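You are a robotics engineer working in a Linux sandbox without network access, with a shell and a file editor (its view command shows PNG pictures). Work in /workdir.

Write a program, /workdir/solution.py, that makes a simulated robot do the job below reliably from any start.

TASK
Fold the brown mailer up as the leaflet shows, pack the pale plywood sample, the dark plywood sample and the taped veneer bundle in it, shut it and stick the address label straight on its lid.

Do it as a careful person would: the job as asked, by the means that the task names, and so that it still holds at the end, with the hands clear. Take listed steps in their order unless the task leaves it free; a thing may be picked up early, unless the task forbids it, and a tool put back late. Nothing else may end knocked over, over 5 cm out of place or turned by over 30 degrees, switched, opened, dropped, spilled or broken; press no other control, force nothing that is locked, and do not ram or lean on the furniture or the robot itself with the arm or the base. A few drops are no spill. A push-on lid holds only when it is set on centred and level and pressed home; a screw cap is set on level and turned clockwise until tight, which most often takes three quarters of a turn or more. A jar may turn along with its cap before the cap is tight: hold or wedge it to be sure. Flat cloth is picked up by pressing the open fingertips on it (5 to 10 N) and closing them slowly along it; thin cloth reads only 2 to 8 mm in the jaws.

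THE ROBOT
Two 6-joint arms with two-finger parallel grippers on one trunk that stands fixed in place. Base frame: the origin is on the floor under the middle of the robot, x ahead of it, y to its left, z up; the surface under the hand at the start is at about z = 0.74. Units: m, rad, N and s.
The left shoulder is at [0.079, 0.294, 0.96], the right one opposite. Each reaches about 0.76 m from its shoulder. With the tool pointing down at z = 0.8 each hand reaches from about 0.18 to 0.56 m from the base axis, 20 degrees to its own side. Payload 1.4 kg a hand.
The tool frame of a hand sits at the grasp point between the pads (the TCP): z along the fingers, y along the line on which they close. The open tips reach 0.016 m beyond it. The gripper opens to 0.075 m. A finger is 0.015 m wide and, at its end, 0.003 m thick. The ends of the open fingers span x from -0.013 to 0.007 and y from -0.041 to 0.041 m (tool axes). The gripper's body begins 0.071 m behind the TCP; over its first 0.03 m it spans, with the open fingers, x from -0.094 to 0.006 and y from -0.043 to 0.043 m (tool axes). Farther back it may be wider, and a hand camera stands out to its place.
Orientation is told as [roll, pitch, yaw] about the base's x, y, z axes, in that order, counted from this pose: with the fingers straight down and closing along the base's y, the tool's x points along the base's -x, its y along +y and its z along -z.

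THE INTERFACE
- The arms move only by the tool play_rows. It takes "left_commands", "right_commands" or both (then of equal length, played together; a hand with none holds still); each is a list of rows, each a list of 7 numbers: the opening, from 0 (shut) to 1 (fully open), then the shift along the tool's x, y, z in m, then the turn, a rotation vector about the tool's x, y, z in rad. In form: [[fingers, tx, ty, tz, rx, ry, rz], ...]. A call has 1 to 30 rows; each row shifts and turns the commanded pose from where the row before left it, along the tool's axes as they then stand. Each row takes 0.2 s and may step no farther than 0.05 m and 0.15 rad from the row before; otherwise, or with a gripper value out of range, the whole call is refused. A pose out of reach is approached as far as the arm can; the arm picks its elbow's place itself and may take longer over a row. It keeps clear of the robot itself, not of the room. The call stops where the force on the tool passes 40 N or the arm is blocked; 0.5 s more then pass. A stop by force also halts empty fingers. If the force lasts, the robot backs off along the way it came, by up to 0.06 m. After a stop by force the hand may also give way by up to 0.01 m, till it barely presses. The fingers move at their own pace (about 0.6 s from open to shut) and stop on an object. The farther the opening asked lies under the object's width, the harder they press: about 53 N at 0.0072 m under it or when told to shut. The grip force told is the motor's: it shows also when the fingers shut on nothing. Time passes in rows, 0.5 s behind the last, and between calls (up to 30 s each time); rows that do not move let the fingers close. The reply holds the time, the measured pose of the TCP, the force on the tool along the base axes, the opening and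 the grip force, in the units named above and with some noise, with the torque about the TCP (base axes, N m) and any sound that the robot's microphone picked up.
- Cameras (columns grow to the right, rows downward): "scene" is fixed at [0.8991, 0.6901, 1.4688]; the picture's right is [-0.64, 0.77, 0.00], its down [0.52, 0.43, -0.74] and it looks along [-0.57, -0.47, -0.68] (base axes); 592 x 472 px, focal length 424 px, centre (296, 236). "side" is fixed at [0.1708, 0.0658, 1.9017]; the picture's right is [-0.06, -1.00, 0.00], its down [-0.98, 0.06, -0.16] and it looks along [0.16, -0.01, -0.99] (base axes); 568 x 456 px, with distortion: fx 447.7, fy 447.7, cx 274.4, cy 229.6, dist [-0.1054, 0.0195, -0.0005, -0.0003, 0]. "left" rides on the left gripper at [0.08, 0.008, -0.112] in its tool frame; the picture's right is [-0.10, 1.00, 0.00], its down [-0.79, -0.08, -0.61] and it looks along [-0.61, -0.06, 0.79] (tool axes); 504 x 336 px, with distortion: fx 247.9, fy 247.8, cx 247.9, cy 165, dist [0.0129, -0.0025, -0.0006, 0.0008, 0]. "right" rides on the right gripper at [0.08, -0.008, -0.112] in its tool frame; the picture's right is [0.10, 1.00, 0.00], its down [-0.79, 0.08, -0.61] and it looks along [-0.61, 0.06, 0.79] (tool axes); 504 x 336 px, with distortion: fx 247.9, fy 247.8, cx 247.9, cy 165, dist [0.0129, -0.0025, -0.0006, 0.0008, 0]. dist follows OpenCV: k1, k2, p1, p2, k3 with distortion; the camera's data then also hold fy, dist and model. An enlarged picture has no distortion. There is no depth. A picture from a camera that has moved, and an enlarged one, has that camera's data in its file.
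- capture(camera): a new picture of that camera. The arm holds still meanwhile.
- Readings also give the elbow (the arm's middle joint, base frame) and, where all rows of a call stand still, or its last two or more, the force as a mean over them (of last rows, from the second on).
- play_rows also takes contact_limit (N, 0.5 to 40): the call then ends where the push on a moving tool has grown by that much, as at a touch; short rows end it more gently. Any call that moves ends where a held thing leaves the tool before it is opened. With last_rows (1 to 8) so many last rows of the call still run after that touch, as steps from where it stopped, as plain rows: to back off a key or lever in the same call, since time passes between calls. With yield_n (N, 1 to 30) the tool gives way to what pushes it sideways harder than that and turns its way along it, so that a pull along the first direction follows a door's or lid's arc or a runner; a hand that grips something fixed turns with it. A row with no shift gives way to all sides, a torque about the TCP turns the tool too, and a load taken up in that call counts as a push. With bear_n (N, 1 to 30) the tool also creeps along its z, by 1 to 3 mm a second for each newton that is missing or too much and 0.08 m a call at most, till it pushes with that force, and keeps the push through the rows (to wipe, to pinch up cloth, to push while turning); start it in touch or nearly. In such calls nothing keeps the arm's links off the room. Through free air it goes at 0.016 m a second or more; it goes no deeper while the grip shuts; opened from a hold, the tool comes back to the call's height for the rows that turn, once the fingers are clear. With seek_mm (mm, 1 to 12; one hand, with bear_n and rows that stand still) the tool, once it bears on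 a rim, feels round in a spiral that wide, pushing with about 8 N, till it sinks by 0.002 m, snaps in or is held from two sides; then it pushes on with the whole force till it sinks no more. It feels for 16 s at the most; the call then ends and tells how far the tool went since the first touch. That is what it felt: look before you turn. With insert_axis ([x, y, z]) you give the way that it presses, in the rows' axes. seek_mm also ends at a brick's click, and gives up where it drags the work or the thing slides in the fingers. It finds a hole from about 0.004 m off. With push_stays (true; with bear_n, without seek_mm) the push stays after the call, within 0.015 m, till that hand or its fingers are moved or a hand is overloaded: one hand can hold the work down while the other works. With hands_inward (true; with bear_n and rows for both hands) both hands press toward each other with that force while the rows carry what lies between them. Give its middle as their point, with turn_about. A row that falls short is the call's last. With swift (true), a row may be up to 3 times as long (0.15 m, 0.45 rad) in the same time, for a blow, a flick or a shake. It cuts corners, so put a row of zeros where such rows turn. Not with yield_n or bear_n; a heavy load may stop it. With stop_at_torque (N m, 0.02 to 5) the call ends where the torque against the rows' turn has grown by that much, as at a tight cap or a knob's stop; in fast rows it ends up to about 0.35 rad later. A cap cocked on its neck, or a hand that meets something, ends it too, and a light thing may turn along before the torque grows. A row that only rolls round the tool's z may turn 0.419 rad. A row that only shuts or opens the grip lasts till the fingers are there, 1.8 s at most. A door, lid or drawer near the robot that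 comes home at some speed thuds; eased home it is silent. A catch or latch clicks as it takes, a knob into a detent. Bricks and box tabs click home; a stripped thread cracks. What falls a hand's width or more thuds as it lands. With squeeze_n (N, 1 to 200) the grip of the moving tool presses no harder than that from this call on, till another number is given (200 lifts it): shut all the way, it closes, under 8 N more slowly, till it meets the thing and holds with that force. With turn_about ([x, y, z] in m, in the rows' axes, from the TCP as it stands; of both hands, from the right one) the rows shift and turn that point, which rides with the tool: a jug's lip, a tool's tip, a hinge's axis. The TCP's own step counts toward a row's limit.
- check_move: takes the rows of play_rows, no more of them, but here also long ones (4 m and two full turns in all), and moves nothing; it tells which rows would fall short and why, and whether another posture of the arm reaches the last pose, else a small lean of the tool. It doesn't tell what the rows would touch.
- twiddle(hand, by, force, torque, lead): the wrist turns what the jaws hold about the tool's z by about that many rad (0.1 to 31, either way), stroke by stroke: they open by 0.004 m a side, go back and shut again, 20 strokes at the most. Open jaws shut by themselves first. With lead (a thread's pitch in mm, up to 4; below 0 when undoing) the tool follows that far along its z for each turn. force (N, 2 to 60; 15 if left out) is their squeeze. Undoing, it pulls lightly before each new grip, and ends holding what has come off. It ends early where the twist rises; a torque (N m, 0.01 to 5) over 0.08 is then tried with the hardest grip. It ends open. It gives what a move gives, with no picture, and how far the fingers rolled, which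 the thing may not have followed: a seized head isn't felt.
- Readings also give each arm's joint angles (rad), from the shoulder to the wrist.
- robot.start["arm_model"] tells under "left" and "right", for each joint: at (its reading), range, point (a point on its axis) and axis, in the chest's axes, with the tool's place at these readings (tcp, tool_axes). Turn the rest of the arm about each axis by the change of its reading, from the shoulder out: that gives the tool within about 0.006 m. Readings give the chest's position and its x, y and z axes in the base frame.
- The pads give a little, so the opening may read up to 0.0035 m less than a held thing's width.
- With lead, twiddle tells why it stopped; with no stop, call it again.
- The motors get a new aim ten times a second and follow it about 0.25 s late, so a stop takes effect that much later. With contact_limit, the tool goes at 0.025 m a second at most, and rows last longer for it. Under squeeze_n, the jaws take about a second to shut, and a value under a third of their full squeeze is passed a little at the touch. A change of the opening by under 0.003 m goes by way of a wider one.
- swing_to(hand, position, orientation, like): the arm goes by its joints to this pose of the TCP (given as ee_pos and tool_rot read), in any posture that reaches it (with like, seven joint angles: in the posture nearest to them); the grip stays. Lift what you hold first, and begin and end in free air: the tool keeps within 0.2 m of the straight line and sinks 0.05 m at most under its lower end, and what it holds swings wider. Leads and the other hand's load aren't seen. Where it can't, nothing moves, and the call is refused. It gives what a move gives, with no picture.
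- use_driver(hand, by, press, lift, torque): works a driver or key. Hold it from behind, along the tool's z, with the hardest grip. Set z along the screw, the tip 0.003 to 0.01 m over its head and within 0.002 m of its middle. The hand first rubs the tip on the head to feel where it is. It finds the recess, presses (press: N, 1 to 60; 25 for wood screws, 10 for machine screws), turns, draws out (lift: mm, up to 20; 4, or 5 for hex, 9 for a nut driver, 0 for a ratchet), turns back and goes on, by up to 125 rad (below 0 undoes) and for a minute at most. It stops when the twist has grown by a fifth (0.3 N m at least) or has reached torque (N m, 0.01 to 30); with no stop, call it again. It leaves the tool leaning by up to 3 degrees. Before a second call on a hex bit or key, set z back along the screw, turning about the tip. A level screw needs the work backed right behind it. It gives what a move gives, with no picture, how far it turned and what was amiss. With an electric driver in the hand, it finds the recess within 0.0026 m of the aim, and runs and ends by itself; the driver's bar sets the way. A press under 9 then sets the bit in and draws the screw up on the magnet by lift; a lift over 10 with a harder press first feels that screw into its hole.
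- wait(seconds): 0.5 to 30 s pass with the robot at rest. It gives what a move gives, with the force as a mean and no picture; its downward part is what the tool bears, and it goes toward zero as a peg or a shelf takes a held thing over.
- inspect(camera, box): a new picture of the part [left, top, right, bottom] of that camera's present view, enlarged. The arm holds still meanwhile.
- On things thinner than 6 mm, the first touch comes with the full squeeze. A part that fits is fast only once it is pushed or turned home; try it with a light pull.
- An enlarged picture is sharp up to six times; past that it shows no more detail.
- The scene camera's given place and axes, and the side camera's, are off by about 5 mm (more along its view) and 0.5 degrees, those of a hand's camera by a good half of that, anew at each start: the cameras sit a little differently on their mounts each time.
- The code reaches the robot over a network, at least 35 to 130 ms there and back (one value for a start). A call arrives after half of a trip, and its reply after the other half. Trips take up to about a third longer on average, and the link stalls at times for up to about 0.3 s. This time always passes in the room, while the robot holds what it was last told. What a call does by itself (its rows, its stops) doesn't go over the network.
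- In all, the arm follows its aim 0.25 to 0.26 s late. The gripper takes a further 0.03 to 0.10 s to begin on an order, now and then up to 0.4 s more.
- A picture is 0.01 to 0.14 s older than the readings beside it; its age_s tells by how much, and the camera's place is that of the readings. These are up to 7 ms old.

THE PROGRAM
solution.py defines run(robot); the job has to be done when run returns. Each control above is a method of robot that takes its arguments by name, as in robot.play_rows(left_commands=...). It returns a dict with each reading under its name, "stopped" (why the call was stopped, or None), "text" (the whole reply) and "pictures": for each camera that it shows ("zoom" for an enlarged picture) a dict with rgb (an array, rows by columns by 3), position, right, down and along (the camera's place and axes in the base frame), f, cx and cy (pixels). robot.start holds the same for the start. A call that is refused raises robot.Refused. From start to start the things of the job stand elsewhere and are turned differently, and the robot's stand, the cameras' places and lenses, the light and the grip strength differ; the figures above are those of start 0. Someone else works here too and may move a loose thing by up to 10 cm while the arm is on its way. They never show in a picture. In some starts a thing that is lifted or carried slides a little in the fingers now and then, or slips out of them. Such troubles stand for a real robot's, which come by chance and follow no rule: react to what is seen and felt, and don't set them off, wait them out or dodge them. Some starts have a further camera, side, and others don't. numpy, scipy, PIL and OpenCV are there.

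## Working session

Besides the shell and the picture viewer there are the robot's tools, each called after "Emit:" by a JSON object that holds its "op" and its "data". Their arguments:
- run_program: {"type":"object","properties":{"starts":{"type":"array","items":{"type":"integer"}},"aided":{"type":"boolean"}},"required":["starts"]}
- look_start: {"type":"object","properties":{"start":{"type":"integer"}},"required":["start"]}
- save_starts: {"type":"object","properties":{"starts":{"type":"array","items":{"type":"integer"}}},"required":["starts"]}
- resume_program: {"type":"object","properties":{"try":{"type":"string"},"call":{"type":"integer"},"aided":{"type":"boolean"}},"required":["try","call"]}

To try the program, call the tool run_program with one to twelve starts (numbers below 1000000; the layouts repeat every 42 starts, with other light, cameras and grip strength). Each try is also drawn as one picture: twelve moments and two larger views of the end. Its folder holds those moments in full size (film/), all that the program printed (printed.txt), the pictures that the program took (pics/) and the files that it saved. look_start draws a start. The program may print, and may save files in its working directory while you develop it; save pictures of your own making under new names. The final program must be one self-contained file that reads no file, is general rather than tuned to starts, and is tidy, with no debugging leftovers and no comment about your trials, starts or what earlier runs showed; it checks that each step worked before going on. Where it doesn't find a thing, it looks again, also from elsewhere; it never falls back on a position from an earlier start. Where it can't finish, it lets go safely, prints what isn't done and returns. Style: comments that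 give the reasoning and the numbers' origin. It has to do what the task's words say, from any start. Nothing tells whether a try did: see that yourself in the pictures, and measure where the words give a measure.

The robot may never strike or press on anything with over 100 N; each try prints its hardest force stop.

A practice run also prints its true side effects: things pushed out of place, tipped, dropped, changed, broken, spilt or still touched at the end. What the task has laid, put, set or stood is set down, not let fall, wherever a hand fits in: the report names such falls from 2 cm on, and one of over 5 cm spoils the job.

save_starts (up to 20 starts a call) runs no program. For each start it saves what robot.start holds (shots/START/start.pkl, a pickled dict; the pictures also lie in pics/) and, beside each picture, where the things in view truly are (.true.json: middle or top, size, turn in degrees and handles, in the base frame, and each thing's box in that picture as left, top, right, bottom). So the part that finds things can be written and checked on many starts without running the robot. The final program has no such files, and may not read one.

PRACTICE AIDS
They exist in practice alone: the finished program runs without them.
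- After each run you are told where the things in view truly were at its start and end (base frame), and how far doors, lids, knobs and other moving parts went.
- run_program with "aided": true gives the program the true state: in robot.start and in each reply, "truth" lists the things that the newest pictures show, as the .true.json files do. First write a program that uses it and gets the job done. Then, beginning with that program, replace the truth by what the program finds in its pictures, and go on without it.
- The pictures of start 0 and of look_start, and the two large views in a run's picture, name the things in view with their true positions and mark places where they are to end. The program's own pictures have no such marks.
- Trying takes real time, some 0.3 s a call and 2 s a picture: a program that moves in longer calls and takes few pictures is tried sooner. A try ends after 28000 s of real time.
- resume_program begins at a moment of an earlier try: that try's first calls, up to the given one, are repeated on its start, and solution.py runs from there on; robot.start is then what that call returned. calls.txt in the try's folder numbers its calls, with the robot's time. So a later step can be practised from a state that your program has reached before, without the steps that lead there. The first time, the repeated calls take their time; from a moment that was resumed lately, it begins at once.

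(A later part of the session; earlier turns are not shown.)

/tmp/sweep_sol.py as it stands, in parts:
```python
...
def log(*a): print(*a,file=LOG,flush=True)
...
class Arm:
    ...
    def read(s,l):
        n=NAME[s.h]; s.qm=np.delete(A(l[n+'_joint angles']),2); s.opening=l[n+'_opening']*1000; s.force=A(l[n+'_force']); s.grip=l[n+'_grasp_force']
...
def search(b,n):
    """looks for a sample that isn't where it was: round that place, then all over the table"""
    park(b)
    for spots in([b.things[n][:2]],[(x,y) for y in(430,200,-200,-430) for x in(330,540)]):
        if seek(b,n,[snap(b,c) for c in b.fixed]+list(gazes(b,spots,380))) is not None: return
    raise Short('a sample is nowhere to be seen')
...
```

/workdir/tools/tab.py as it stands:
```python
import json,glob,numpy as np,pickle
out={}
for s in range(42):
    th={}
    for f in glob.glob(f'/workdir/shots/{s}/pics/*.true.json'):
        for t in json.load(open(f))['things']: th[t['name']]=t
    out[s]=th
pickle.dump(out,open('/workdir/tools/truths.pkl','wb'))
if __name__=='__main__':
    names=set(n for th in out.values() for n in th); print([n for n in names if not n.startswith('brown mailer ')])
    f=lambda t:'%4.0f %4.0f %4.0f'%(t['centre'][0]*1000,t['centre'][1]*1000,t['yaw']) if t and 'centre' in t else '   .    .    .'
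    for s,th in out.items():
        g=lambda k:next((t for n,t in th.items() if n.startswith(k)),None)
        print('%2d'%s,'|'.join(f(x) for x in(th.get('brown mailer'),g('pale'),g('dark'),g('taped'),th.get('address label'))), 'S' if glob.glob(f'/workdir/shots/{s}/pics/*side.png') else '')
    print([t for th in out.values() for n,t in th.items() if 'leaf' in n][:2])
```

```bash
cd /workdir; cat > /tmp/sl.py <<'E'
import glob,re
for f in sorted(glob.glob('/workdir/runs/06[6-9]*/log.txt')+glob.glob('/workdir/runs/07*/log.txt')):
    L=open(f).read().split('\n'); cur=None
    for l in L:
        if l.startswith('plan roll'): cur=dict(n=l.split()[2],h=l.split()[4][0],hold=l.split('hold')[1].split('/')[0],z=re.findall(r'\[(.*?)\]',l)[1].split(),sl=[],slip=0,sh=[])
        if cur is None: continue
        if 'left the tool' in l: cur['slip']+=1
        if l.startswith('SHUT'): cur['sh'].append(l[5:])
        if l.startswith('slide'): cur['sl'].append(re.search(r'\[(.*?)\] d\[(.*?)\]',l).groups())
        if l.startswith('PRESSED'): cur['pr']=l[8:30]
        if l.startswith('ROLLED'):
            ok=l.split()[1]
            if ok=='0' or len(cur['sl'])>1 or 'pr' in cur or cur['slip']: print(f[14:26],cur['n'],cur['hold'],cur['z'][1],'ok'+ok,'slip',cur['slip'],cur['sh'][-1][:44],len(cur['sh']),cur['sl'][-1:],len(cur['sl']),cur.get('pr',''))
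            else: globals().setdefault('N',[]).append((cur['hold'],cur['sh'][-1],len(cur['sl'])))
            cur=None
print(len(N)); 
for n in N[-24:]: print(n)
E
python3 /tmp/sl.py | cut -c1-190
```

```text
067_start213 l  rbe 0.5 ok1 slip 1 0 [89.7, 79.6, 100.8] 89.5 86.1 8.5 1 [('-93 -3 23', '1 9 9')] 1 
067_start213 r  fw 0.5 ok1 slip 0 0 [90.0, 69.1, 110.9] 83.5 87.1 8.7 1 [('92 -13 23', '-2 -1 8')] 3 1 [90.0, 80.4, 98.8] 8
067_start228 r  fw 0.3 ok1 slip 2 0 [89.9, 70.6, 109.5] 83.5 87.3 8.5 1 [('92 -4 23', '-2 -4 9')] 3 1 [89.7, 88.9, 91.6] 8
068_start252 l  fw 0.3 ok1 slip 1 0 [90.0, 70.1, 110.0] 83.6 87.2 8.9 1 [('-90 1 20', '4 0 6')] 3 1 [90.0, 81.2, 98.1] 8
068_start253 r  lbe 0.5 ok1 slip 1 0 [90.0, 69.0, 111.1] 89.9 86.1 8.5 1 [('92 -10 22', '-2 2 8')] 1 
068_start253 l  fw 0.3 ok1 slip 0 0 [89.8, 76.6, 103.7] 83.5 86.8 8.9 1 [('-90 -14 20', '3 -2 5')] 3 
068_start256 r  lbe 0.3 ok1 slip 1 0 [90.0, 68.9, 111.2] 88.9 84.4 8.6 1 [('89 -11 25', '-5 1 10')] 1 
068_start256 l  fw 0.3 ok1 slip 0 0 [90.0, 69.1, 110.9] 83.6 86.8 8.8 1 [('-92 -10 18', '2 2 4')] 3 1 [89.8, 89.0, 91.4] 8
068_start258 r  fw 0.3 ok1 slip 0 0 [89.9, 71.7, 108.4] 83.5 87.6 8.6 1 [('91 -1 24', '-3 -1 9')] 3 1 [89.6, 85.4, 93.9] 8
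068_start259 r  fw 0.3 ok1 slip 0 0 [89.9, 71.6, 108.6] 83.5 87.2 8.7 1 [('92 -1 22', '-2 -1 8')] 2 
068_start260 l  fw 0.3 ok1 slip 0 0 [90.0, 70.3, 109.8] 83.6 87.2 8.5 1 [('-92 -2 22', '2 -2 7')] 3 1 [89.6, 87.7, 92.7] 8
068_start262 r  fw 0.3 ok1 slip 1 0 [90.0, 69.3, 110.8] 83.5 86.9 8.7 1 [('90 -1 23', '-3 -1 8')] 2 
068_start263 r  lbe 0.5 ok0 slip 0 0 [90.0, 68.1, 111.9] 91.2 84.6 8.4 1 [('94 -9 19', '0 2 4')] 3 0 [89.9, 69.6, 108.6] 
068_start263 r  lbe 0.5 ok1 slip 3 0 [90.0, 69.1, 111.0] 48.1 84.5 8.5 1 [('97 -23 9', '3 -11 -6')] 3 1 [89.9, 89.8, 90.6] 4
068_start264 l  rbe 0.5 ok1 slip 2 0 [89.9, 72.2, 108.0] 90.1 88.0 8.7 1 [('-93 -8 23', '2 4 9')] 1 
068_start264 r  fw 0.3 ok1 slip 1 0 [89.9, 70.5, 109.6] 83.6 87.5 8.6 1 [('90 -2 23', '-4 -2 9')] 2 
068_start265 r  fw 0.3 ok1 slip 1 0 [90.0, 69.5, 110.6] 83.5 87.0 8.6 1 [('91 -2 23', '-2 -2 8')] 3 1 [89.6, 80.4, 98.9] 8
068_start266 r  fw 0.3 ok1 slip 1 0 [90.0, 70.0, 110.1] 83.5 86.5 8.7 1 [('91 -2 22', '-3 -2 8')] 3 1 [90.4, 88.6, 91.0] 8
069_start254 r  fw 0.2 ok1 slip 0 0 [89.9, 72.5, 107.7] 83.6 87.6 8.2000000000 1 [('91 -24 23', '-3 -2 8')] 2 
069_start267 l  fw 0.3 ok1 slip 0 0 [90.0, 69.2, 110.9] 83.5 86.9 8.5 1 [('-96 -18 19', '-2 3 5')] 2 
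069_start269 r  fw 0.3 ok1 slip 0 0 [90.0, 71.1, 109.1] 83.5 87.4 8.6 1 [('93 -3 22', '-1 -3 8')] 2 
069_start271 r  fw 0.3 ok0 slip 1 0 [90.0, 69.6, 110.4] 83.5 86.9 8.7 1 [('92 -3 20', '-1 -4 6')] 3 0 [50.9, 50.3, 68.6] 8
069_start271 r  fw 0.3 ok0 slip 0 0 [90.0, 68.7, 111.3] 83.6 87.1 8.9 1 [('92 -17 15', '-2 -5 0')] 3 0 [51.6, 48.4, 70.4] 8
069_start271 r  fw 0.3 ok1 slip 0 0 [90.0, 70.6, 109.5] 83.6 87.3 8.7 1 [('93 -16 14', '0 -4 -1')] 3 1 [89.6, 82.7, 96.6] 8
069_start273 r  lbe 0.5 ok1 slip 0 0 [90.0, 68.9, 111.1] 91.0 85.4 8.4 1 [('93 -6 22', '-1 5 8')] 3 1 [89.6, 86.6, 93.7] 9
069_start273 l  fw 0.3 ok1 slip 1 0 [90.0, 70.5, 109.6] 84.0 86.9 8.4 1 [('-92 -2 22', '2 -2 8')] 1 
069_start274 l  fw 0.3 ok1 slip 0 0 [90.0, 69.4, 110.6] 83.5 87.0 8.7 1 [('-92 -2 20', '1 -2 6')] 3 1 [89.6, 87.8, 92.6] 8
069_start275 r  fw 0.3 ok1 slip 0 0 [90.0, 69.9, 110.1] 83.6 87.1 8.5 1 [('93 -1 20', '0 -1 5')] 3 1 [89.6, 84.8, 94.5] 8
069_start276 l  rbe 0.5 ok1 slip 1 0 [89.9, 72.5, 107.7] 89.8 85.0 8.8 1 [('-92 -5 25', '2 8 11')] 1 
069_start279 l  rbe 0.5 ok1 slip 0 0 [90.0, 70.0, 110.1] 90.9 85.4 8.4 1 [('-93 -7 19', '1 4 4')] 3 1 [89.8, 94.7, 85.7] 9
070_start280 r  lbe 0.3 ok0 slip 6 0 [90.4, 58.7, 120.9] 90.0 74.1 8.5 1 [('93 -13 11', '0 -1 -4')] 3 0 [64.6, 35.2, 78.4] 9
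070_start282 l  fw 0.3 ok1 slip 0 0 [90.1, 67.9, 112.1] 83.5 86.4 8.4 1 [('-94 -20 19', '0 1 4')] 2 
070_start283 r  fw 0.3 ok0 slip 2 0 [90.0, 70.1, 110.0] 83.6 87.2 8.5 1 [('92 -4 22', '-1 -4 8')] 3 0 [89.8, 73.3, 105.8] 
070_start283 r  fw 0.3 ok1 slip 0 0 [89.8, 75.8, 104.5] 83.7 87.3 8.6 1 [('93 2 17', '-1 2 3')] 3 1 [89.9, 88.1, 92.1] 8
070_start284 r  fw 0.3 ok1 slip 0 0 [89.9, 70.7, 109.4] 83.6 87.4 8.3 1 [('91 -2 23', '-2 -3 8')] 2 
070_start288 l  rbe 0.5 ok1 slip 1 0 [89.7, 77.0, 103.3] 89.4 85.9 8.4 1 [('-92 -5 23', '2 7 9')] 1 
070_start288 r  fw 0.3 ok1 slip 0 0 [90.0, 70.0, 110.1] 83.5 87.5 8.2000000000 1 [('92 -14 25', '-1 -3 11')] 2 
071_start270 r  fw 0.3 ok1 slip 1 0 [90.0, 68.6, 111.4] 83.5 87.5 8.5 1 [('92 -16 21', '-2 -4 7')] 2 
071_start291 r  fw 0.3 ok1 slip 2 0 [90.0, 69.3, 110.7] 83.6 86.9 8.4 1 [('90 -2 22', '-4 -3 8')] 3 
071_start292 r  fw 0.5 ok1 slip 0 0 [90.0, 69.3, 110.7] 83.6 87.1 8.4 1 [('93 -11 24', '-1 1 9')] 3 
071_start293 r  fw 0.3 ok1 slip 0 0 [90.0, 70.9, 109.2] 83.6 87.3 8.2000000000 1 [('92 -4 22', '-2 -4 8')] 2 
071_start322 r  fw 0.3 ok1 slip 0 0 [89.9, 71.7, 108.5] 83.6 87.5 8.6 1 [('92 -1 21', '-2 -1 6')] 2 
071_start327 l  rbe 0.5 ok1 slip 0 0 [90.1, 71.9, 100.9] 89.2 85.1 12.8 1 [('-91 -4 26', '4 8 11')] 3 1 [89.8, 89.4, 91.0] 8
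071_start327 r  fw 0.3 ok1 slip 1 0 [90.0, 69.5, 110.6] 84.1 87.1 8.6 1 [('92 -2 23', '-2 -2 9')] 1 
071_start328 l  rbe 0.5 ok1 slip 0 0 [89.9, 71.3, 108.9] 88.9 82.3 8.7 1 [('-95 -7 21', '-1 5 7')] 2 
071_start328 r  fw 0.5 ok1 slip 0 0 [90.0, 69.2, 110.9] 83.5 87.9 8.6 1 [('92 -12 24', '-2 0 10')] 2 
072_start336 l  fw 0.3 ok1 slip 0 0 [89.9, 75.3, 105.0] 83.6 87.2 8.9 1 [('-91 -3 19', '2 -3 4')] 3 
072_start337 r  fw 0.3 ok1 slip 0 0 [90.0, 71.5, 108.6] 83.6 87.7 8.5 1 [('93 -15 20', '-1 -4 6')] 2 
072_start338 r  lbe 0.3 ok1 slip 1 0 [89.9, 71.3, 108.8] 90.3 85.4 8.3 1 [('91 -12 25', '-3 -1 11')] 1 
072_start338 l  fw 0.3 ok1 slip 1 0 [90.0, 69.8, 110.3] 83.6 86.3 8.7 1 [('-93 -20 20', '2 1 5')] 3 1 [89.7, 87.6, 92.8] 8
072_start339 r  fw 0.3 ok1 slip 0 0 [90.0, 68.8, 111.2] 83.7 86.6 8.5 1 [('93 -8 23', '0 4 9')] 3 1 [89.6, 86.7, 93.6] 8
072_start340 l  rbe 0.5 ok1 slip 0 0 [90.0, 69.8, 110.2] 89.1 85.1 8.8 2 [('-91 -5 21', '3 7 6')] 3 1 [90.3, 87.9, 92.5] 8
072_start340 r  fw 0.3 ok1 slip 1 0 [90.0, 69.4, 110.7] 84.1 86.9 8.4 1 [('91 0 22', '-2 0 7')] 2 
072_start341 l  fw 0.3 ok1 slip 0 0 [90.0, 68.3, 111.7] 83.6 86.5 8.5 1 [('-93 -19 23', '1 3 8')] 3 1 [89.6, 84.7, 95.6] 8
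072_start342 r  fw 0.3 ok0 slip 1 0 [90.0, 68.8, 111.2] 83.6 87.5 8.8 1 [('91 -4 24', '-3 -4 9')] 3 0 [48.1, 49.5, 69.7] 8
072_start342 r  fw 0.2 ok0 slip 2 0 [90.3, 61.3, 118.4] 83.7 87.3 8.0 1 [('92 -25 15', '-1 -3 0')] 3 0 [40.9, 35.8, 85.4] 8
072_start342 r  fw 0.3 ok0 slip 0 0 [90.4, 61.1, 118.6] 83.6 87.7 8.2000000000 1 [('94 -15 14', '0 -3 -1')] 3 0 [57.0, 34.2, 84.7] 8
072_start342 r  fw 0.3 ok0 slip 1 0 [90.4, 60.4, 119.2] 83.7 87.5 8.3 1 [('93 -15 15', '0 -3 0')] 3 0 [61.6, 33.2, 85.1] 8
072_start343 r  fw 0.5 ok1 slip 0 0 [90.0, 70.8, 109.3] 83.6 87.4 8.2000000000 1 [('92 -22 21', '-2 0 6')] 2 
072_start344 r  fw 0.3 ok1 slip 1 0 [89.9, 70.1, 110.0] 83.6 86.9 8.4 1 [('91 -2 20', '-3 -3 6')] 2 
072_start345 r  lbe 0.5 ok1 slip 0 0 [90.0, 68.9, 111.2] 89.5 83.4 8.5 1 [('94 -9 22', '0 3 7')] 2 
072_start345 l  fw 0.3 ok1 slip 0 0 [90.0, 70.3, 109.8] 83.6 86.7 8.4 1 [('-95 -14 17', '-2 -2 3')] 3 1 [89.6, 89.0, 91.4] 8
072_start346 r  lbe 0.3 ok1 slip 1 0 [90.0, 69.3, 110.8] 89.5 85.5 8.5 1 [('90 -13 24', '-4 -1 9')] 2 
45
(' lbe', '0 [90.0, 67.7, 112.3] 89.8 83.1 8.6', 1)
(' rbe', '0 [90.0, 70.0, 110.1] 89.9 85.8 8.6', 1)
(' rbe', '0 [89.7, 77.3, 103.0] 89.3 85.1 8.7', 1)
(' lbe', '0 [90.0, 70.2, 109.9] 90.1 85.8 8.4', 1)
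(' fw', '0 [89.9, 70.9, 109.2] 83.5 86.6 8.5', 1)
(' rbe', '0 [90.0, 70.3, 109.8] 90.0 85.7 8.7', 1)
(' fw', '0 [89.9, 72.0, 108.2] 83.6 87.2 8.5', 1)
(' lbe', '0 [89.9, 71.1, 109.0] 89.7 84.6 8.4', 1)
(' fw', '0 [90.0, 71.2, 108.9] 83.6 87.3 8.6', 1)
(' rbe', '0 [90.0, 69.8, 110.3] 89.2 85.7 8.6', 1)
(' rbe', '0 [89.8, 73.7, 106.5] 89.2 86.5 8.4', 1)
(' rbe', '0 [89.7, 77.6, 102.7] 88.8 83.0 8.6', 1)
(' rbe', '0 [89.9, 70.2, 109.9] 89.3 85.8 8.4', 1)
(' rbe', '0 [89.9, 70.8, 109.3] 89.8 83.3 8.6', 1)
(' lbe', '0 [90.1, 70.2, 109.9] 90.0 85.6 8.5', 1)
(' rbe', '0 [89.9, 70.3, 109.8] 89.1 85.7 8.200000000000001', 1)
(' rbe', '0 [89.9, 70.9, 109.2] 89.2 85.6 8.5', 1)
(' lbe', '0 [89.8, 75.9, 104.3] 89.2 88.0 8.9', 1)
(' rbe', '0 [89.9, 70.7, 109.4] 89.1 85.5 8.5', 1)
(' rbe', '0 [89.8, 74.8, 105.5] 89.9 86.1 8.5', 1)
(' rbe', '0 [90.0, 69.9, 110.2] 89.6 85.2 8.3', 1)
(' fw', '0 [90.0, 68.9, 111.2] 83.6 86.3 8.200000000000001', 1)
(' lbe', '0 [90.0, 69.7, 110.4] 89.9 86.0 8.6', 1)
(' fw', '0 [89.9, 70.3, 109.7] 83.8 87.2 8.3', 1)
```

```bash
cd /workdir; sed -n '291,$p' src/ops.py; cat tools/mock.py
```

```text
def grip_cost(b,n): return min(c.min() for _,c in takes(b,n).values())
def plan_transfer(b,n,places):
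    best=(np.inf,); free={n:40,'table':15}
    for h,(ways,first) in takes(b,n).items():
        for k in sorted(first.reshape(len(GRIPS),-1).argmin(1)+np.arange(0,len(ways),len(ways)//len(GRIPS)),key=first.item):
            if first[k]>=best[0]: break
            i,take,_=ways[k]; puts=[b.into(GRIPS[i][0],(*pose[:2],pose[2]+turn)).by(0,0,z,g=56) for pose,z,_ in places for turn in(0,180)]
            c=first[k]+cheapest(b,h,[[g,g.by(0,0,35),g.by(0,0,100-g.p[2])] for g in puts],[c for *_,c in places for _ in'ab'],[{**free,'base':15}]*3)
            if c.min()<best[0]: best=c.min(),h,take,puts[c.argmin()],places[c.argmin()//2]
    return best
def seek(b,n,views):
    """looks for sample n in these views and notes where it is; gives how far that is from where it was, or None"""
    others=[p for k,p in b.things.items() if k not in(n,'label',*b.packed)]
    found=[p for p,_ in find_samples(views,footprint(b,4)) if all(norm((p-e)[:2])>40 for e in others)]
    for p in sorted(found,key=lambda p:norm((p-b.things[n])[:2])):
        p,share=max((fit_sample(views,p+u*rot(Z,p[2])@X) for u in(0,-20,20)),key=lambda e:e[1]); d=p-b.things[n]; log('seek',n,p,round(share,2))
        if share>.35: p[2]-=180*round(d[2]/180); note(b,n,p); return norm([*d[:2],.6*((d[2]+90)%180-90)])
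def search(b,n):
    """looks for a sample that isn't where it was: round that place, then all over the table"""
    park(b)
    for spots in([b.things[n][:2]],[(x,y) for y in(430,200,-200,-430) for x in(330,540)]):
        if seek(b,n,[snap(b,c) for c in b.fixed]+list(gazes(b,spots,380))) is not None: return
    raise Short('a sample is nowhere to be seen')
def rake(b,n):
    """a sample that lies too far or too hemmed in to be gripped is pushed 60 mm by the shut fingers: toward the shoulder, or along one of its axes"""
    pose=b.things[n]; M=rot(Z,pose[2]); centre=A([*pose[:2],TABLE+8]); best=np.inf,; near={n:30,'table':15}
    for h in NAME:
        toward=unit([60-pose[0],-300*h-pose[1],0]); far_end=max((M@[u,v,0] for u in(-36,36) for v in(-24,24)),key=lambda e:-e@toward)
        for d,at in[(toward,far_end)]+[(M@e,-M@(e*SAMPLE)) for e in(X,-X,Y,-Y)]:
            c=copy.copy(b); c.things=dict(b.things); c.blocks=dict(b.blocks); note(c,n,pose+60*d); cells=c.blocks[n].away(GRID+centre*Z)<8
            if(cells&(footprint(b)|(b.blocks['clutter'].table==0))).any() or any(k.away(GRID[cells]+centre*Z).min()==0 for m,k in b.blocks.items() if m!=n): continue
            then=min(20,grip_cost(c,n)); at=b.M.T@(centre+at-b.c); d=b.M.T@d
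            tries=[G(at-24*d,R,0) for R in POSES[POSES[:,2,2]<-.6][::2]]; tilts=[3*(1+g.R[2,2])+3*max(0,g.R[:,2]@d) for g in tries]
            cost=then+cheapest(b,h,[[g.by(0,0,45),g,g.by(*85*d)] for g in tries],tilts,[near,near,{**near,n:999}])
            if cost.min()<best[0]: best=cost.min(),h,tries[cost.argmin()],d
    yield best[0]
    cost,h,g,d=best; log('plan rake',cost,NAME[h],b.M@d); alone(b,h); travel(b,h,g.by(0,0,45),0); b.go({h:[g,g.by(*85*d)]},v=10,tag='rake'); b.go({h:g.by(*78*d+50*Z)}); note(b,n,pose+60*b.M@d)
def transfer(b,n,places):
    """takes sample n across its width and sets it down at the best of these places (pose, height above the table, cost)"""
    for attempt in range(10):
        plan=plan_transfer(b,n,places)
        if len(plan)==1:
            if grip_cost(b,n)<np.inf: raise Short('no hand can carry a sample to its place')
            work=rake(b,n)
            if next(work)==np.inf: raise Short('a sample lies out of reach')
            next(work,None); search(b,n); continue
        cost,h,take,put,(pose,z,_)=plan; a=b.arm[h]; before=b.things[n]; log('transfer',n,round(cost,1),NAME[h],before,take.R[:,2],put.p); alone(b,h); travel(b,h,take.by(0,0,50),72)
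        shift=seek(b,n,[snap(b,NAME[h])])
        if shift is None: search(b,n)
        if shift is None or shift>6: continue
        take=take.by(*b.M.T@[*(b.things[n]-before)[:2],0]); b.exact(h,take.by(0,0,24),2,v=15); b.go({h:take},v=15,tag='at'); b.grip(h,40,hold=3,squeeze_n=30); b.show('held')
        try:
            if not 43<a.opening<52: raise Short('the sample is not between the jaws')
            b.go({h:take.by(0,0,85,g=40)},v=25,tries=0); del b.blocks[n]; travel(b,h,put.by(0,0,95-z),load=58); b.exact(h,put.by(0,0,12,g=40),2,v=25,tries=0)
            if a.opening<43: raise Short('the sample slipped out')
        except Short as e:
            log('RETRY',e); note(b,n,[*(b.c+b.M@b.at(h))[:2],before[2]]); g=b.goal(h); b.go({h:[g.but(g=72),g.by(0,0,max(0,90-g.p[2]),g=72)]},squeeze_n=200); search(b,n); continue
        b.go({h:put.but(g=40,F=-2*Z)},v=6,tag='down'); b.grip(h,58,squeeze_n=200); b.go({h:put.by(0,0,95-z,g=58)},v=25,tag='up')
        note(b,n,pose); return b.M.T@([*pose[:2],TABLE+z]-b.c)
    raise Short('a sample could not be picked up')
def outline_of(ang): return np.vstack([EDGE_AT[EDGE_PANEL==i][::3]@R.T+t for i,(R,t) in enumerate(list(fold(ang).values()))])
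def routes(b):
    """ways to slide the mailer to poses that leave it room, the likelier ones first (Dijkstra on a lattice of poses); the first way is to stay"""
    step=A([20,20,6]); now=A([*b.c[:2],b.yaw]); lo=np.minimum(np.ceil(([280,-180,-140]-now)/step),0); hi=np.maximum(np.floor(([500,290,-40]-now)/step),0); yield now[None]
    P=now+step*np.stack(np.meshgrid(*map(np.arange,lo,hi+1),indexing='ij'),-1); E=outline_of(b.ang); cells=GRID+(TABLE+10)*Z
    def gap_to(names,below):
        gaps=np.min([b.blocks[n].away(cells) for n in names]+[999+0*cells[...,0]],0); gaps=gaps-CELL*cv2.distanceTransform((gaps==0).astype(np.uint8),cv2.DIST_L2,5)
        return np.stack([lookup(gaps,P[:,:,k,None,:]*[1,1,0]+E[E[:,2]<below]@rot(Z,P[0,0,k,2]).T).min(-1) for k in range(P.shape[2])],-1)
    gap=np.minimum(gap_to(['clutter'],999),gap_to(['feeder','label'],110)); loose=sum(gap_to([n],45)<30 for n in SAMPLES if n in b.blocks); toll=1+loose+(np.maximum(30-gap,0)/6)**2
    index=np.arange(gap.size).reshape(gap.shape); graph=[]
    for d in A(list(np.ndindex(3,3,3)))[14:]-1:
        i,j=(index[tuple(slice(max(0,e),n+min(0,e)) for e,n in zip(s*d,gap.shape))].ravel() for s in(1,-1)); graph.append((norm(d)*(toll.flat[i]+toll.flat[j])/2,i,j))
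    w,i,j=map(np.concatenate,zip(*graph)); start=index[tuple((-lo).astype(int))]; far,back=dijkstra(coo_matrix((w,(i,j)),shape=(gap.size,)*2),False,start,True)
    P=P.reshape(-1,3); gap=(gap+0*loose).ravel(); home=((P[:,0]-430)/30)**2+(P[:,1]/150)**2+((np.abs(P[:,2]+90)-16)/11)**2
    cost=home+far/15+.4*np.ravel(loose)+(np.maximum(70-gap,0)/25)**2+np.where(gap<14,np.inf,0); cost[np.abs((P-now)/step).max(1)<1.5]=np.inf
    for alike in(1.4,.5):
        left=cost.copy()
        while left.min()<40:
            way=[left.argmin()]; cost[way[0]]=np.inf; left[np.abs((P-P[way[0]])/step/[1,2,1]).max(1)<alike]=np.inf
            while way[-1]!=start: way.append(back[way[-1]])
            W=P[way[::-1]]; W[1:-1]=(W[:-2]+W[1:-1]+W[2:])/3; yield W
def slide(b,way):
    """moves the mailer along this way, as far as one grip can take it"""
    for end in sorted({max(2,round(len(way)*u)) for u in(1,.8,.6,.45,.3,.15)},reverse=True):
        for step in[carry(b,way[:end])]*int(b.ang['fw']>55)+[haul(b,way[:end])]*int(b.ang['bw']<20):
            if next(step)<12: next(step,None); return way[end-1:]
    raise Short('no hand can slide the mailer')
def gaze(b,h,p,far,slant=25):
    """points the hand's camera at the place p (base frame) from this far, as steeply as the arm can; p comes to lie clear of the fingers in the picture"""
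    Rm,pm=mount(h); R=b.M.T@POSES; ray=R@Rm@unit([0,-.1,1]); tips=b.M.T@(p-b.c)-far*ray+R@(TIP-pm); steep=deg(np.arccos(-ray[:,2])); k=np.flatnonzero(steep<50)
    q,B,c=rate(b,h,tips[k],R[k],75,b.ang); ok=c<np.inf
    if not ok.any(): raise Short('no view')
    c[ok]+=crowd(apart(B[ok],b.balls(-h))-30)+cramp(room(b,B[ok],b.ang)/2); c+=(steep[k]/slant)**2+(norm(q-b.arm[h].q,axis=1)/2.5)**2; i=k[c.argmin()]; travel(b,h,G(tips[i],R[i],75),75)
def gazes(b,spots,far,z=TABLE):
    """pictures of these places on the table, each by the hand on that side"""
    for x,y in spots:
        h=LEFT if y>0 else RIGHT
        try: gaze(b,h,A([x,y,z]),far)
        except Short: continue
        yield snap(b,NAME[h])
def snap(b,cam,part=None):
    """a picture with the camera's place corrected and the arms masked; with part, an enlargement that holds these points"""
    if part is not None:
        v=View(b.cams[cam]); h=RIGHT if cam=='right' else LEFT; a=b.arm[h]; size=A(v.rgb.shape[1::-1])
        U=v.pixel(part,v.moved(b.fixed[cam]) if cam in b.fixed else true_camera(h,a.qm,a.play,a.cal)); lo=np.clip(U.min(0),0,size-60); hi=np.clip(U.max(0),lo+59,size-1)
        b.last={**b.last,**b.r.inspect(camera=cam,box=[int(e) for e in(*lo,*hi)])}; pic=b.last['pictures']['zoom']
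    else: b.last={**b.last,**b.r.capture(camera=cam)}; pic=b.last['pictures'][cam]
    b.truth(); v=View(pic); v.pic=pic
    for h,a in b.arm.items():
        a.read(b.last)
        if cam==NAME[h]: v.q=read_joints(v,h); v.play=a.play; v.R,v.p=true_camera(h,v.q,a.play,a.cal)
    if cam in b.fixed: v.R,v.p=v.moved(b.fixed[cam])
    if part is not None: v.spread=np.r_[[rad(.08)]*3,1,1,1] if cam in b.fixed else np.r_[[rad(.2)]*3,1.5,1.5,1.5]
    mask_arms(v,{h:(a.qm+a.cal[:6],a.opening,a.cal[25:28]) for h,a in b.arm.items()}); return v
# smoke test of solution.py on an ideal robot: mock.py START
import os,sys,pickle,json,glob
s0=int(sys.argv[1]); os.makedirs(f'/tmp/m_start{s0}',exist_ok=True); os.chdir(f'/tmp/m_start{s0}'); exec(open(os.environ.get('SOL','/workdir/solution.py')).read())
class Mock:
    Refused=Exception
    def __init__(s):
        s.start=pickle.load(open(f'/workdir/shots/{s0%42}/start.pkl','rb')); s.t=0; s.n=0
        s.start['truth']=[t for f in glob.glob(f'/workdir/shots/{s0%42}/pics/*.true.json') for t in json.load(open(f))['things']]
        if 0:
            for h in NAME: s.start[NAME[h]+'_joint angles']=np.insert(CMD[h]['qc'],2,0)
            s.start['truth']=[]; ANG.update(CMD['ang'])
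        s.pose={h:fk(h,np.delete(A(s.start[NAME[h]+'_joint angles']),2))[:2] for h in NAME}; s.l=dict(s.start,text='',stopped=None,truth=[]); s.l['text']='t: 0'
    def play_rows(s,**k):
        for h in NAME:
            p,R=s.pose[h]
            for r in k.get(NAME[h]+'_commands',[]): p=p+R@A(r[1:4])*1000; R=R@expm(r[4:]); s.l[NAME[h]+'_opening']=r[0]*.075
            s.pose[h]=p,R; s.l[NAME[h]+'_joint angles']=np.insert(ik(h,p,R)[0],2,0)
        s.t+=.5+.2*max(len(k.get(n+'_commands',[])) for n in NAME.values()); s.l['t']=round(s.t,1); return dict(s.l)
    def capture(s,camera): return dict(s.l,pictures=s.start['pictures'])
    def inspect(s,**k): return dict(s.l)
    def wait(s,seconds): return dict(s.l)
    def swing_to(s,**k): return dict(s.l)
Rig.need=lambda s,h:A([0,0,1e-6]); Rig.at=lambda s,h,pt=TIP:s.goal(h,pt).p
ANG={k:0 for k in(*PANELS,'tilt')}; ANG.update({a.split('=')[0]:float(a.split('=')[1]) for a in sys.argv[2:]}); _tr=Rig.truth
_b=Rig.box
def _box(s):
    if not hasattr(s,'boxed'): _b(s); s.boxed=1
Rig.box=_box
def after(name,f):
    old=globals()[name]
    def new(b,*a,**k):
        g=old(b,*a,**k); yield next(g); next(g,None); b.latched.add(a[0]); b.ang=bent(b.ang,**f(*a))
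    globals()[name]=new
after('roll',lambda n:dict({n+k:a for k,a in LATCHED.items()},fw=87,bw=84))
_tk=take_ear
def take_ear(b,h,*a):
    try: _tk(b,h,*a)
    except Short as e:
        if str(e)!='ear slips': raise
fit_sheet=lambda *a:(A([2,1,0,-4,1,3,0.]),1); Rig.axes=lambda s,h:s.goal(h).R
def look(b): b.truth(); log('ANG',b.last['t'],A([*b.c[:2],b.yaw]).round())
def survey(b):
    b.box(); b.joints({h:WATCH for h in NAME},75); T={n.split()[0]:A([t['centre'][0]*1000,t['centre'][1]*1000,t['yaw']]) for n,t in b.th.items() if 'sample' in n or 'bundle' in n or n=='address label'}
    for n,k in zip(SAMPLES,('pale','dark','taped')): note(b,n,T[k])
    note_label(b,T['address']); views=[View(p) for c,p in m.start['pictures'].items() if c in b.fixed]; st=m.start
    for v in views: mask_arms(v,{h:(np.delete(A(st[NAME[h]+'_joint angles']),2),75,0) for h in NAME})
    known=footprint(b,25)|np.any([k.away(GRID*[1,1,0]+k.c*Z)<(55 if n=='feeder' else 30) for n,k in b.blocks.items()],0)|((GRID[...,0]<590)&(GRID[...,0]>200)&(np.abs(GRID[...,1]-40)<600)); b.blocks['clutter']=Clutter(views,known)
_sv=survey
def survey(b):
    _sv(b)
    if os.environ.get('FROM'):
        l=pickle.load(open(glob.glob(f"/workdir/runs/{os.environ['FROM']}_start{s0}/fits.pkl")[0],'rb')); b.set(*l['pose']); c=b.blocks['clutter']; c.gap=l['clutter'].astype(np.float32); c.table=l['table']
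_rt=retreat
def retreat(b):
    if not os.path.exists('state.pkl'): pickle.dump({k:v for k,v in b.__dict__.items() if k not in('r','last','cams')},open('state.pkl','wb'))
    if os.environ.get('STOP','1')=='1': raise KeyboardInterrupt
    _rt(b)
if os.path.exists('state.pkl'): os.remove('state.pkl')
label_on=lambda b,p,*a:(A(p),1); seek=lambda *a:0; snap=lambda *a:None; find_label=lambda v:(0,0); fit_label=lambda v,p:(B.things['label'],1)
_rd=Arm.read
def _r(s,l): _rd(s,l); s.opening=47 if abs(s.opening-40)<.1 else s.opening
Arm.read=_r; _i=Rig.__init__
def _init(s,r): global B; B=s; _i(s,r)
Rig.__init__=_init
m=Mock(); t0=time.time()
try: run(m)
except KeyboardInterrupt: log('FAIL',[l for l in open('log.txt') if l.startswith('STEP')][-1:])
print('start',s0,'time',round(m.t),'cpu',round(time.time()-t0)); print(''.join(l[:170].rstrip()+'\n' for l in open('log.txt') if l.startswith(tuple(os.environ.get('SHOW','FAIL,RETRY,END,plan,transfer,label').split(',')))))
```

```bash
cd /workdir; export OMP_NUM_THREADS=1; for n in 25 29; do echo == $n; grep -E "^(STEP|cost|plan|RETRY|FAIL|ANG|transfer)" /tmp/m_start$n/log.txt | cut -c1-150 | tail -22; grep -c there /tmp/m_start$n/log.txt;  grep there /tmp/m_start$n/log.txt | tail -8; done; python3 tools/tab.py | awk 'NR==1||/^ ?(20|25|29|26) /' | cut -c1-200; cat tools/r.py | cut -c1-220
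```

```text
== 25
STEP fold the back ears 249.3
cost lbe inf
transfer third 1.8 right [ 218. -209.  174.] [ 0.2 -0.4 -0.9] [537.3 404.9   6.3]
plan haul 0.1 left (-1, 1, 1, 26) [ 326.  209. -123.] [286. 149. -93.]
ANG 337.4 [286. 149. -93.]
plan haul 0.0 left (-1, 1, -1, 26) [286. 149. -93.] [306.  49. -69.]
ANG 398.1 [306.  49. -69.]
cost lbe 2.8
plan lbe 2.8 left -143.0 hold fw/32,98/20/1 [-0.3 -0.2 -0.9] 3
ANG 435.9 [306.  49. -69.]
STEP raise the back wall 435.9
cost lbe 30.5
transfer second 2.6 left [460. 570. 120.] [ 0.  0. -1.] [-435.4   96.4    4. ]
plan carry 0.7 -1 [ 30.  -64.1  42.9] [-0.2  0.1 -1. ] [306.  49. -69.] [292.7  69.  -71. ]
ANG 482.1 [293.  69. -71.]
plan carry 1.6 -1 [ 30.  -64.1  42.9] [-0.3  0.1 -0.9] [292.7  69.  -71. ] [286.  89. -75.]
ANG 499.8 [286.  89. -75.]
plan carry 3.7 -1 [ 30.  -64.1  42.9] [-0.3  0.1 -0.9] [286.  89. -75.] [286. 109. -81.]
ANG 517.3 [286. 109. -81.]
cost lbe inf
RETRY no hand can slide the mailer
FAIL ['STEP raise the back wall 435.9\n']
19
  there [306.  49. -69.] [] 30.5
  there [ 326.  209. -123.] [] 27.0
  there [ 346.  249. -135.] [] 23.1
  there [306. 109. -63.] [] inf
  there [326. 169. -45.] [] 25.7
  there [306. 169. -57.] ['second'] inf
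  there [326. 229. -45.] ['first', 'second'] inf
  there [286. 149. -75.] [] inf
== 29
plan carry 0.0 -1 [ 30.  -64.1  42.9] [ 0.   0.1 -1. ] [ 422.   55. -104.] [ 362.   75. -108.]
ANG 388.6 [ 362.   75. -108.]
plan haul 3.0 right (-1, 1, 1, 38) [ 362.   75. -108.] [422.  -98.3 -44. ]
ANG 450.5 [422. -98. -44.]
plan carry 0.0 1 [ 30.  -64.1  42.9] [ 0.   0.1 -1. ] [422.  -98.3 -44. ] [462. -65. -62.]
ANG 473.4 [462. -65. -62.]
cost lbe 0.0
plan lbe 0.0 left -143.0 hold fw/32,98/0/1 [ 0.  -0.2 -1. ] 3
ANG 511.8 [462. -65. -62.]
STEP raise the back wall 511.8
cost lbe 14.4
transfer second 1.5 left [460. 390. 120.] [ 0.  0. -1.] [-449.6  123.5    4. ]
plan carry 2.3 1 [ 30.  -64.1  42.9] [-0.2  0.1 -1. ] [462. -65. -62.] [288.7  35.  -50. ]
ANG 566.8 [289.  35. -50.]
plan carry 3.3 1 [ 30.  -64.1  42.9] [-0.5  0.1 -0.9] [288.7  35.  -50. ] [282.  75. -68.]
ANG 591.1 [282.  75. -68.]
plan carry 2.1 -1 [ 30.  -64.1  42.9] [-0.3  0.1 -0.9] [282.  75. -68.] [282.  75. -74.]
ANG 608.8 [282.  75. -74.]
cost lbe inf
transfer second 1.6 left [360. 390.   0.] [ 0.  0. -1.] [-286.8  142.6    4. ]
RETRY no hand can slide the mailer
FAIL ['STEP raise the back wall 511.8\n']
17
  there [ 382.   75. -122.] [] inf
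  there [382.  55. -98.] ['second'] 6.3
  there [ 402.  135. -122.] [] inf
  there [462. -65. -62.] ['second'] 0.0
  there [482. -45. -74.] [] 20.4
  there [ 422.   55. -110.] ['second'] 6.4
  there [282.  75. -74.] ['second'] inf
  there [ 422.   75. -110.] ['second'] 7.8
['dark plywood sample', 'label feeder', 'taped veneer bundle', 'address label', 'brown mailer', 'pale plywood sample']
20  269  174 -113| 396  525   65| 500  340   -9| 394 -124  -63| 546 -133  -97 S
25  266  229  -39| 331  592 -117| 196  486  -12| 218 -209  174| 502 -124  -98 S
26  309  -35  -75| 278  283  102| 490  361 -178| 321 -379   32| 575 -262  -92 S
29  262   95 -110| 288  401  -74| 466  379  120| 237 -254  -91| 322 -273 -112 S
# offline state of a real run: fits(run) lists its looks; at(run,i) rebuilds the rig at look i; views(l) rebuilds its pictures
exec(open('/workdir/tools/o.py').read()); import glob
def load(f):
    f=open(f,'rb'); o=[]
    try:
        while 1: o.append(pickle.load(f))
    except EOFError: return o
def rdir(run): return '/workdir/runs/'+run.replace('/','_start')
def fits(run): return load(rdir(run)+'/fits.pkl')
def views(l):
    out=[]
    for d in l['views']:
        v=View({**d['pic'],'rgb':cv2.imdecode(d['pic']['rgb'],-1)}); v.R,v.p,v.spread=d['R'],d['p'],d['spread']; v.open=cv2.imdecode(d['open'],-1); prepare(v,[]); out.append(v)
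    return out
def st(l,real=False): a=l['real'] if real else l['ang']; return A([*l['pose'],*[a[k] for k in UNKNOWNS[3:]]],float)
def at(run,i=-1):
    l=fits(run)[i]; b=Off(l['pose']); b.ang=dict(l['ang']); b.packed=l['packed']; b.things=l['things']; r=[e for e in load(rdir(run)+'/rec.pkl') if e[2]['t']<=l['t']][-1]
    for h in NAME: a=Arm(h,r[2]); a.__dict__.update(r[1][h]); b.arm[h]=a
    for n in SAMPLES:
        if n not in b.packed: note(b,n,b.things[n])
    pose=b.things['label']; c=A([*pose[:2],LABEL_Z]); b.blocks['label']=Block(c,pose[2],[45,57,10]); b.blocks['feeder']=Block([*(c+38*rot(Z,pose[2])@Y)[:2],777],pose[2],[72,71,44])
    if 'clutter' in l: c=b.blocks['clutter']=Clutter.__new__(Clutter); c.gap=l['clutter'].astype(np.float32); c.table=l['table']
    return b
def draw(views,state,name='view/s.png',w=500):
    O=Outline(state); ims=[]
    for v in views:
        im=np.clip(v.rgb,0,255).astype(np.uint8)[...,::-1].copy(); im[v.open==0]//=2; k,step,n,ww,backed=O.seen(v); P=O.P[k]
        for u,bk in zip(v.pixel(P+step),backed): cv2.circle(im,tuple(np.round(u*8).astype(int)),6,(255,0,0) if bk else(0,0,255),-1,cv2.LINE_AA,3)
        s=min(w/im.shape[1],.8*w/im.shape[0]); im=cv2.resize(im,None,fx=s,fy=s,interpolation=cv2.INTER_AREA); ims.append(cv2.copyMakeBorder(im,0,int(.8*w)-im.shape[0],0,w-im.shape[1],0))
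    row=np.hstack(ims)
    if name: cv2.imwrite(name,row)
    return row
exec(open('/workdir/src/x21.py').read().replace("LK=open('fits.pkl','wb')",''))
```

```bash
cd /workdir; for n in 29 25; do echo == $n; grep -E "^(STEP|cost|plan (haul|carry)|RETRY|FAIL|  there)" /tmp/m_start$n/log.txt | cut -c1-130 | sed 's/\[[^]]*\] \[[^]]*\] \(\[[^]]*\] \[[^]]*\]\)$/\1/'; done; cat tools/o.py | cut -c1-200 | head -30
```

```text
== 29
STEP crease the front wall 4.3
cost fw inf
  there [ 262.   95. -110.] ['first', 'third'] inf
  there [ 422.   55. -104.] ['first', 'second', 'third'] 9.1
  there [ 382.   75. -110.] ['first', 'second', 'third'] 8.6
  there [ 462.   35. -104.] ['first', 'second'] inf
  there [ 422.   55. -116.] ['first', 'second', 'third'] 1.2
plan haul 3.1 right (1, 1, 1, 20) [ 262.   95. -110.] [ 422.   55. -116.]
cost fw 1.2
STEP raise the front wall 223.1
cost fw 5.6
STEP fold the back ears 266.2
cost rbe 7.7
  there [ 422.   55. -104.] ['second'] 3.1
plan carry 0.0 -1 [ 422.   55. -116.] [ 422.   55. -104.]
cost rbe 3.1
STEP fold the back ears 343.6
cost lbe 24.8
  there [ 382.   75. -110.] [] 18.8
  there [ 462.   35. -104.] [] inf
  there [ 422.   55. -116.] [] inf
  there [ 382.   75. -122.] [] inf
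  there [382.  55. -98.] ['second'] 6.3
  there [ 402.  135. -122.] [] inf
  there [462. -65. -62.] ['second'] 0.0
plan carry 0.0 -1 [ 422.   55. -104.] [ 362.   75. -108.]
plan haul 3.0 right (-1, 1, 1, 38) [ 362.   75. -108.] [422.  -98.3 -44. ]
plan carry 0.0 1 [422.  -98.3 -44. ] [462. -65. -62.]
cost lbe 0.0
STEP raise the back wall 511.8
cost lbe 14.4
  there [482. -45. -74.] [] 20.4
  there [ 422.   55. -110.] ['second'] 6.4
plan carry 2.3 1 [462. -65. -62.] [288.7  35.  -50. ]
plan carry 3.3 1 [288.7  35.  -50. ] [282.  75. -68.]
plan carry 2.1 -1 [282.  75. -68.] [282.  75. -74.]
cost lbe inf
  there [282.  75. -74.] ['second'] inf
  there [ 422.   75. -110.] ['second'] 7.8
RETRY no hand can slide the mailer
FAIL ['STEP raise the back wall 511.8\n']
== 25
STEP crease the front wall 5.5
cost fw inf
  there [266. 229. -39.] ['first', 'second'] inf
  there [ 326.  209. -123.] ['second'] 4.2
plan haul 0.0 left (1, 1, -1, 26) [266. 229. -39.] [ 326.  209. -123.]
cost fw 4.2
STEP raise the front wall 159.5
cost fw 10.7
STEP fold the back ears 205.5
cost rbe 1.5
STEP fold the back ears 249.3
cost lbe inf
  there [306.  49. -69.] ['third'] 2.8
plan haul 0.1 left (-1, 1, 1, 26) [ 326.  209. -123.] [286. 149. -93.]
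plan haul 0.0 left (-1, 1, -1, 26) [286. 149. -93.] [306.  49. -69.]
cost lbe 2.8
STEP raise the back wall 435.9
cost lbe 30.5
  there [ 326.  209. -123.] [] 27.0
  there [306.  89. -75.] [] inf
  there [ 346.  249. -135.] ['second'] 23.1
  there [306. 109. -63.] [] inf
  there [326. 169. -45.] [] 25.7
  there [306. 169. -57.] [] inf
  there [326. 229. -45.] ['first', 'second'] inf
  there [286. 149. -75.] [] inf
plan carry 0.7 -1 [306.  49. -69.] [292.7  69.  -71. ]
plan carry 1.6 -1 [292.7  69.  -71. ] [286.  89. -75.]
plan carry 3.7 -1 [286.  89. -75.] [286. 109. -81.]
cost lbe inf
  there [306.  49. -69.] [] 30.5
  there [ 326.  209. -123.] [] 27.0
  there [ 346.  249. -135.] [] 23.1
  there [306. 109. -63.] [] inf
  there [326. 169. -45.] [] 25.7
  there [306. 169. -57.] ['second'] inf
  there [326. 229. -45.] ['first', 'second'] inf
  there [286. 149. -75.] [] inf
RETRY no hand can slide the mailer
FAIL ['STEP raise the back wall 435.9\n']
# offline planner bench
import os,sys,time
os.chdir('/tmp'); CMD=None
for _n in('lib','geo','vis','plan','see','fit','ops','end'): exec(open(f'/workdir/src/{_n}.py').read())
os.chdir('/workdir')
class Off(Rig):
    def __init__(s,pose,**ang):
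        s.ang=dict({k:0 for k in(*PANELS,'tilt')},**ang); s.set(*pose); s.blocks={}; s.things={}; s.packed={}; s.shun={}; s.arm={h:type('a',(),{'cal':USUAL*0}) for h in NAME}
def taz(R):
    z=R[:,2]; t=deg(np.arccos(-z[2])); az=deg(np.arctan2(z[1],z[0])); r=logm(aim(t,az).T@R)[2]; return f'({t:.0f},{az:.0f},{deg(r):.0f})'
def tell(b,plan,full=1):
    if not plan or len(plan)==1: print('none'); return
    cost,h,g,stages,way=plan[:5]; print(round(cost,1),NAME[h],'hold',g and (g.p,taz(g.R),g.g))
    if full:
        C=rate(b,-h,g.p[None],g.R[None],g.g,b.ang,{'base':20})[1][0] if g else None
        for s,e in zip(stages,way):
            q,B,c=rate(b,h,e.p[None],e.R[None],e.g,s.ang,s.touch,e.pt)
            print('  ',e.p.round(),taz(e.R),deg(q[0]).round(),round(c[0],1),room(b,B[0],s.ang,s.touch,1),g and round(float(apart(B,C)[0])),g and room(b,C,s.ang,{'base':20},1),f'off{s.off(e.R[None])[0]
def log(*a): VERB and print(*a)
VERB=0
def solo(b,pushes):
    best=(np.inf,'.')
    for p in pushes:
        for h in NAME:
            o=choices(b,h,p.stages)
            if o: best=min(best,(chain(o)[0],NAME[h][0]))
    return best
def amap(f,ang,xs=(480,400,320),ys=(100,0,-100),yaws=(-180,-150,-120,-105,-90)):
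    print('    '+' '.join(f'{a:<13}' for a in yaws))
    for x in xs:
```

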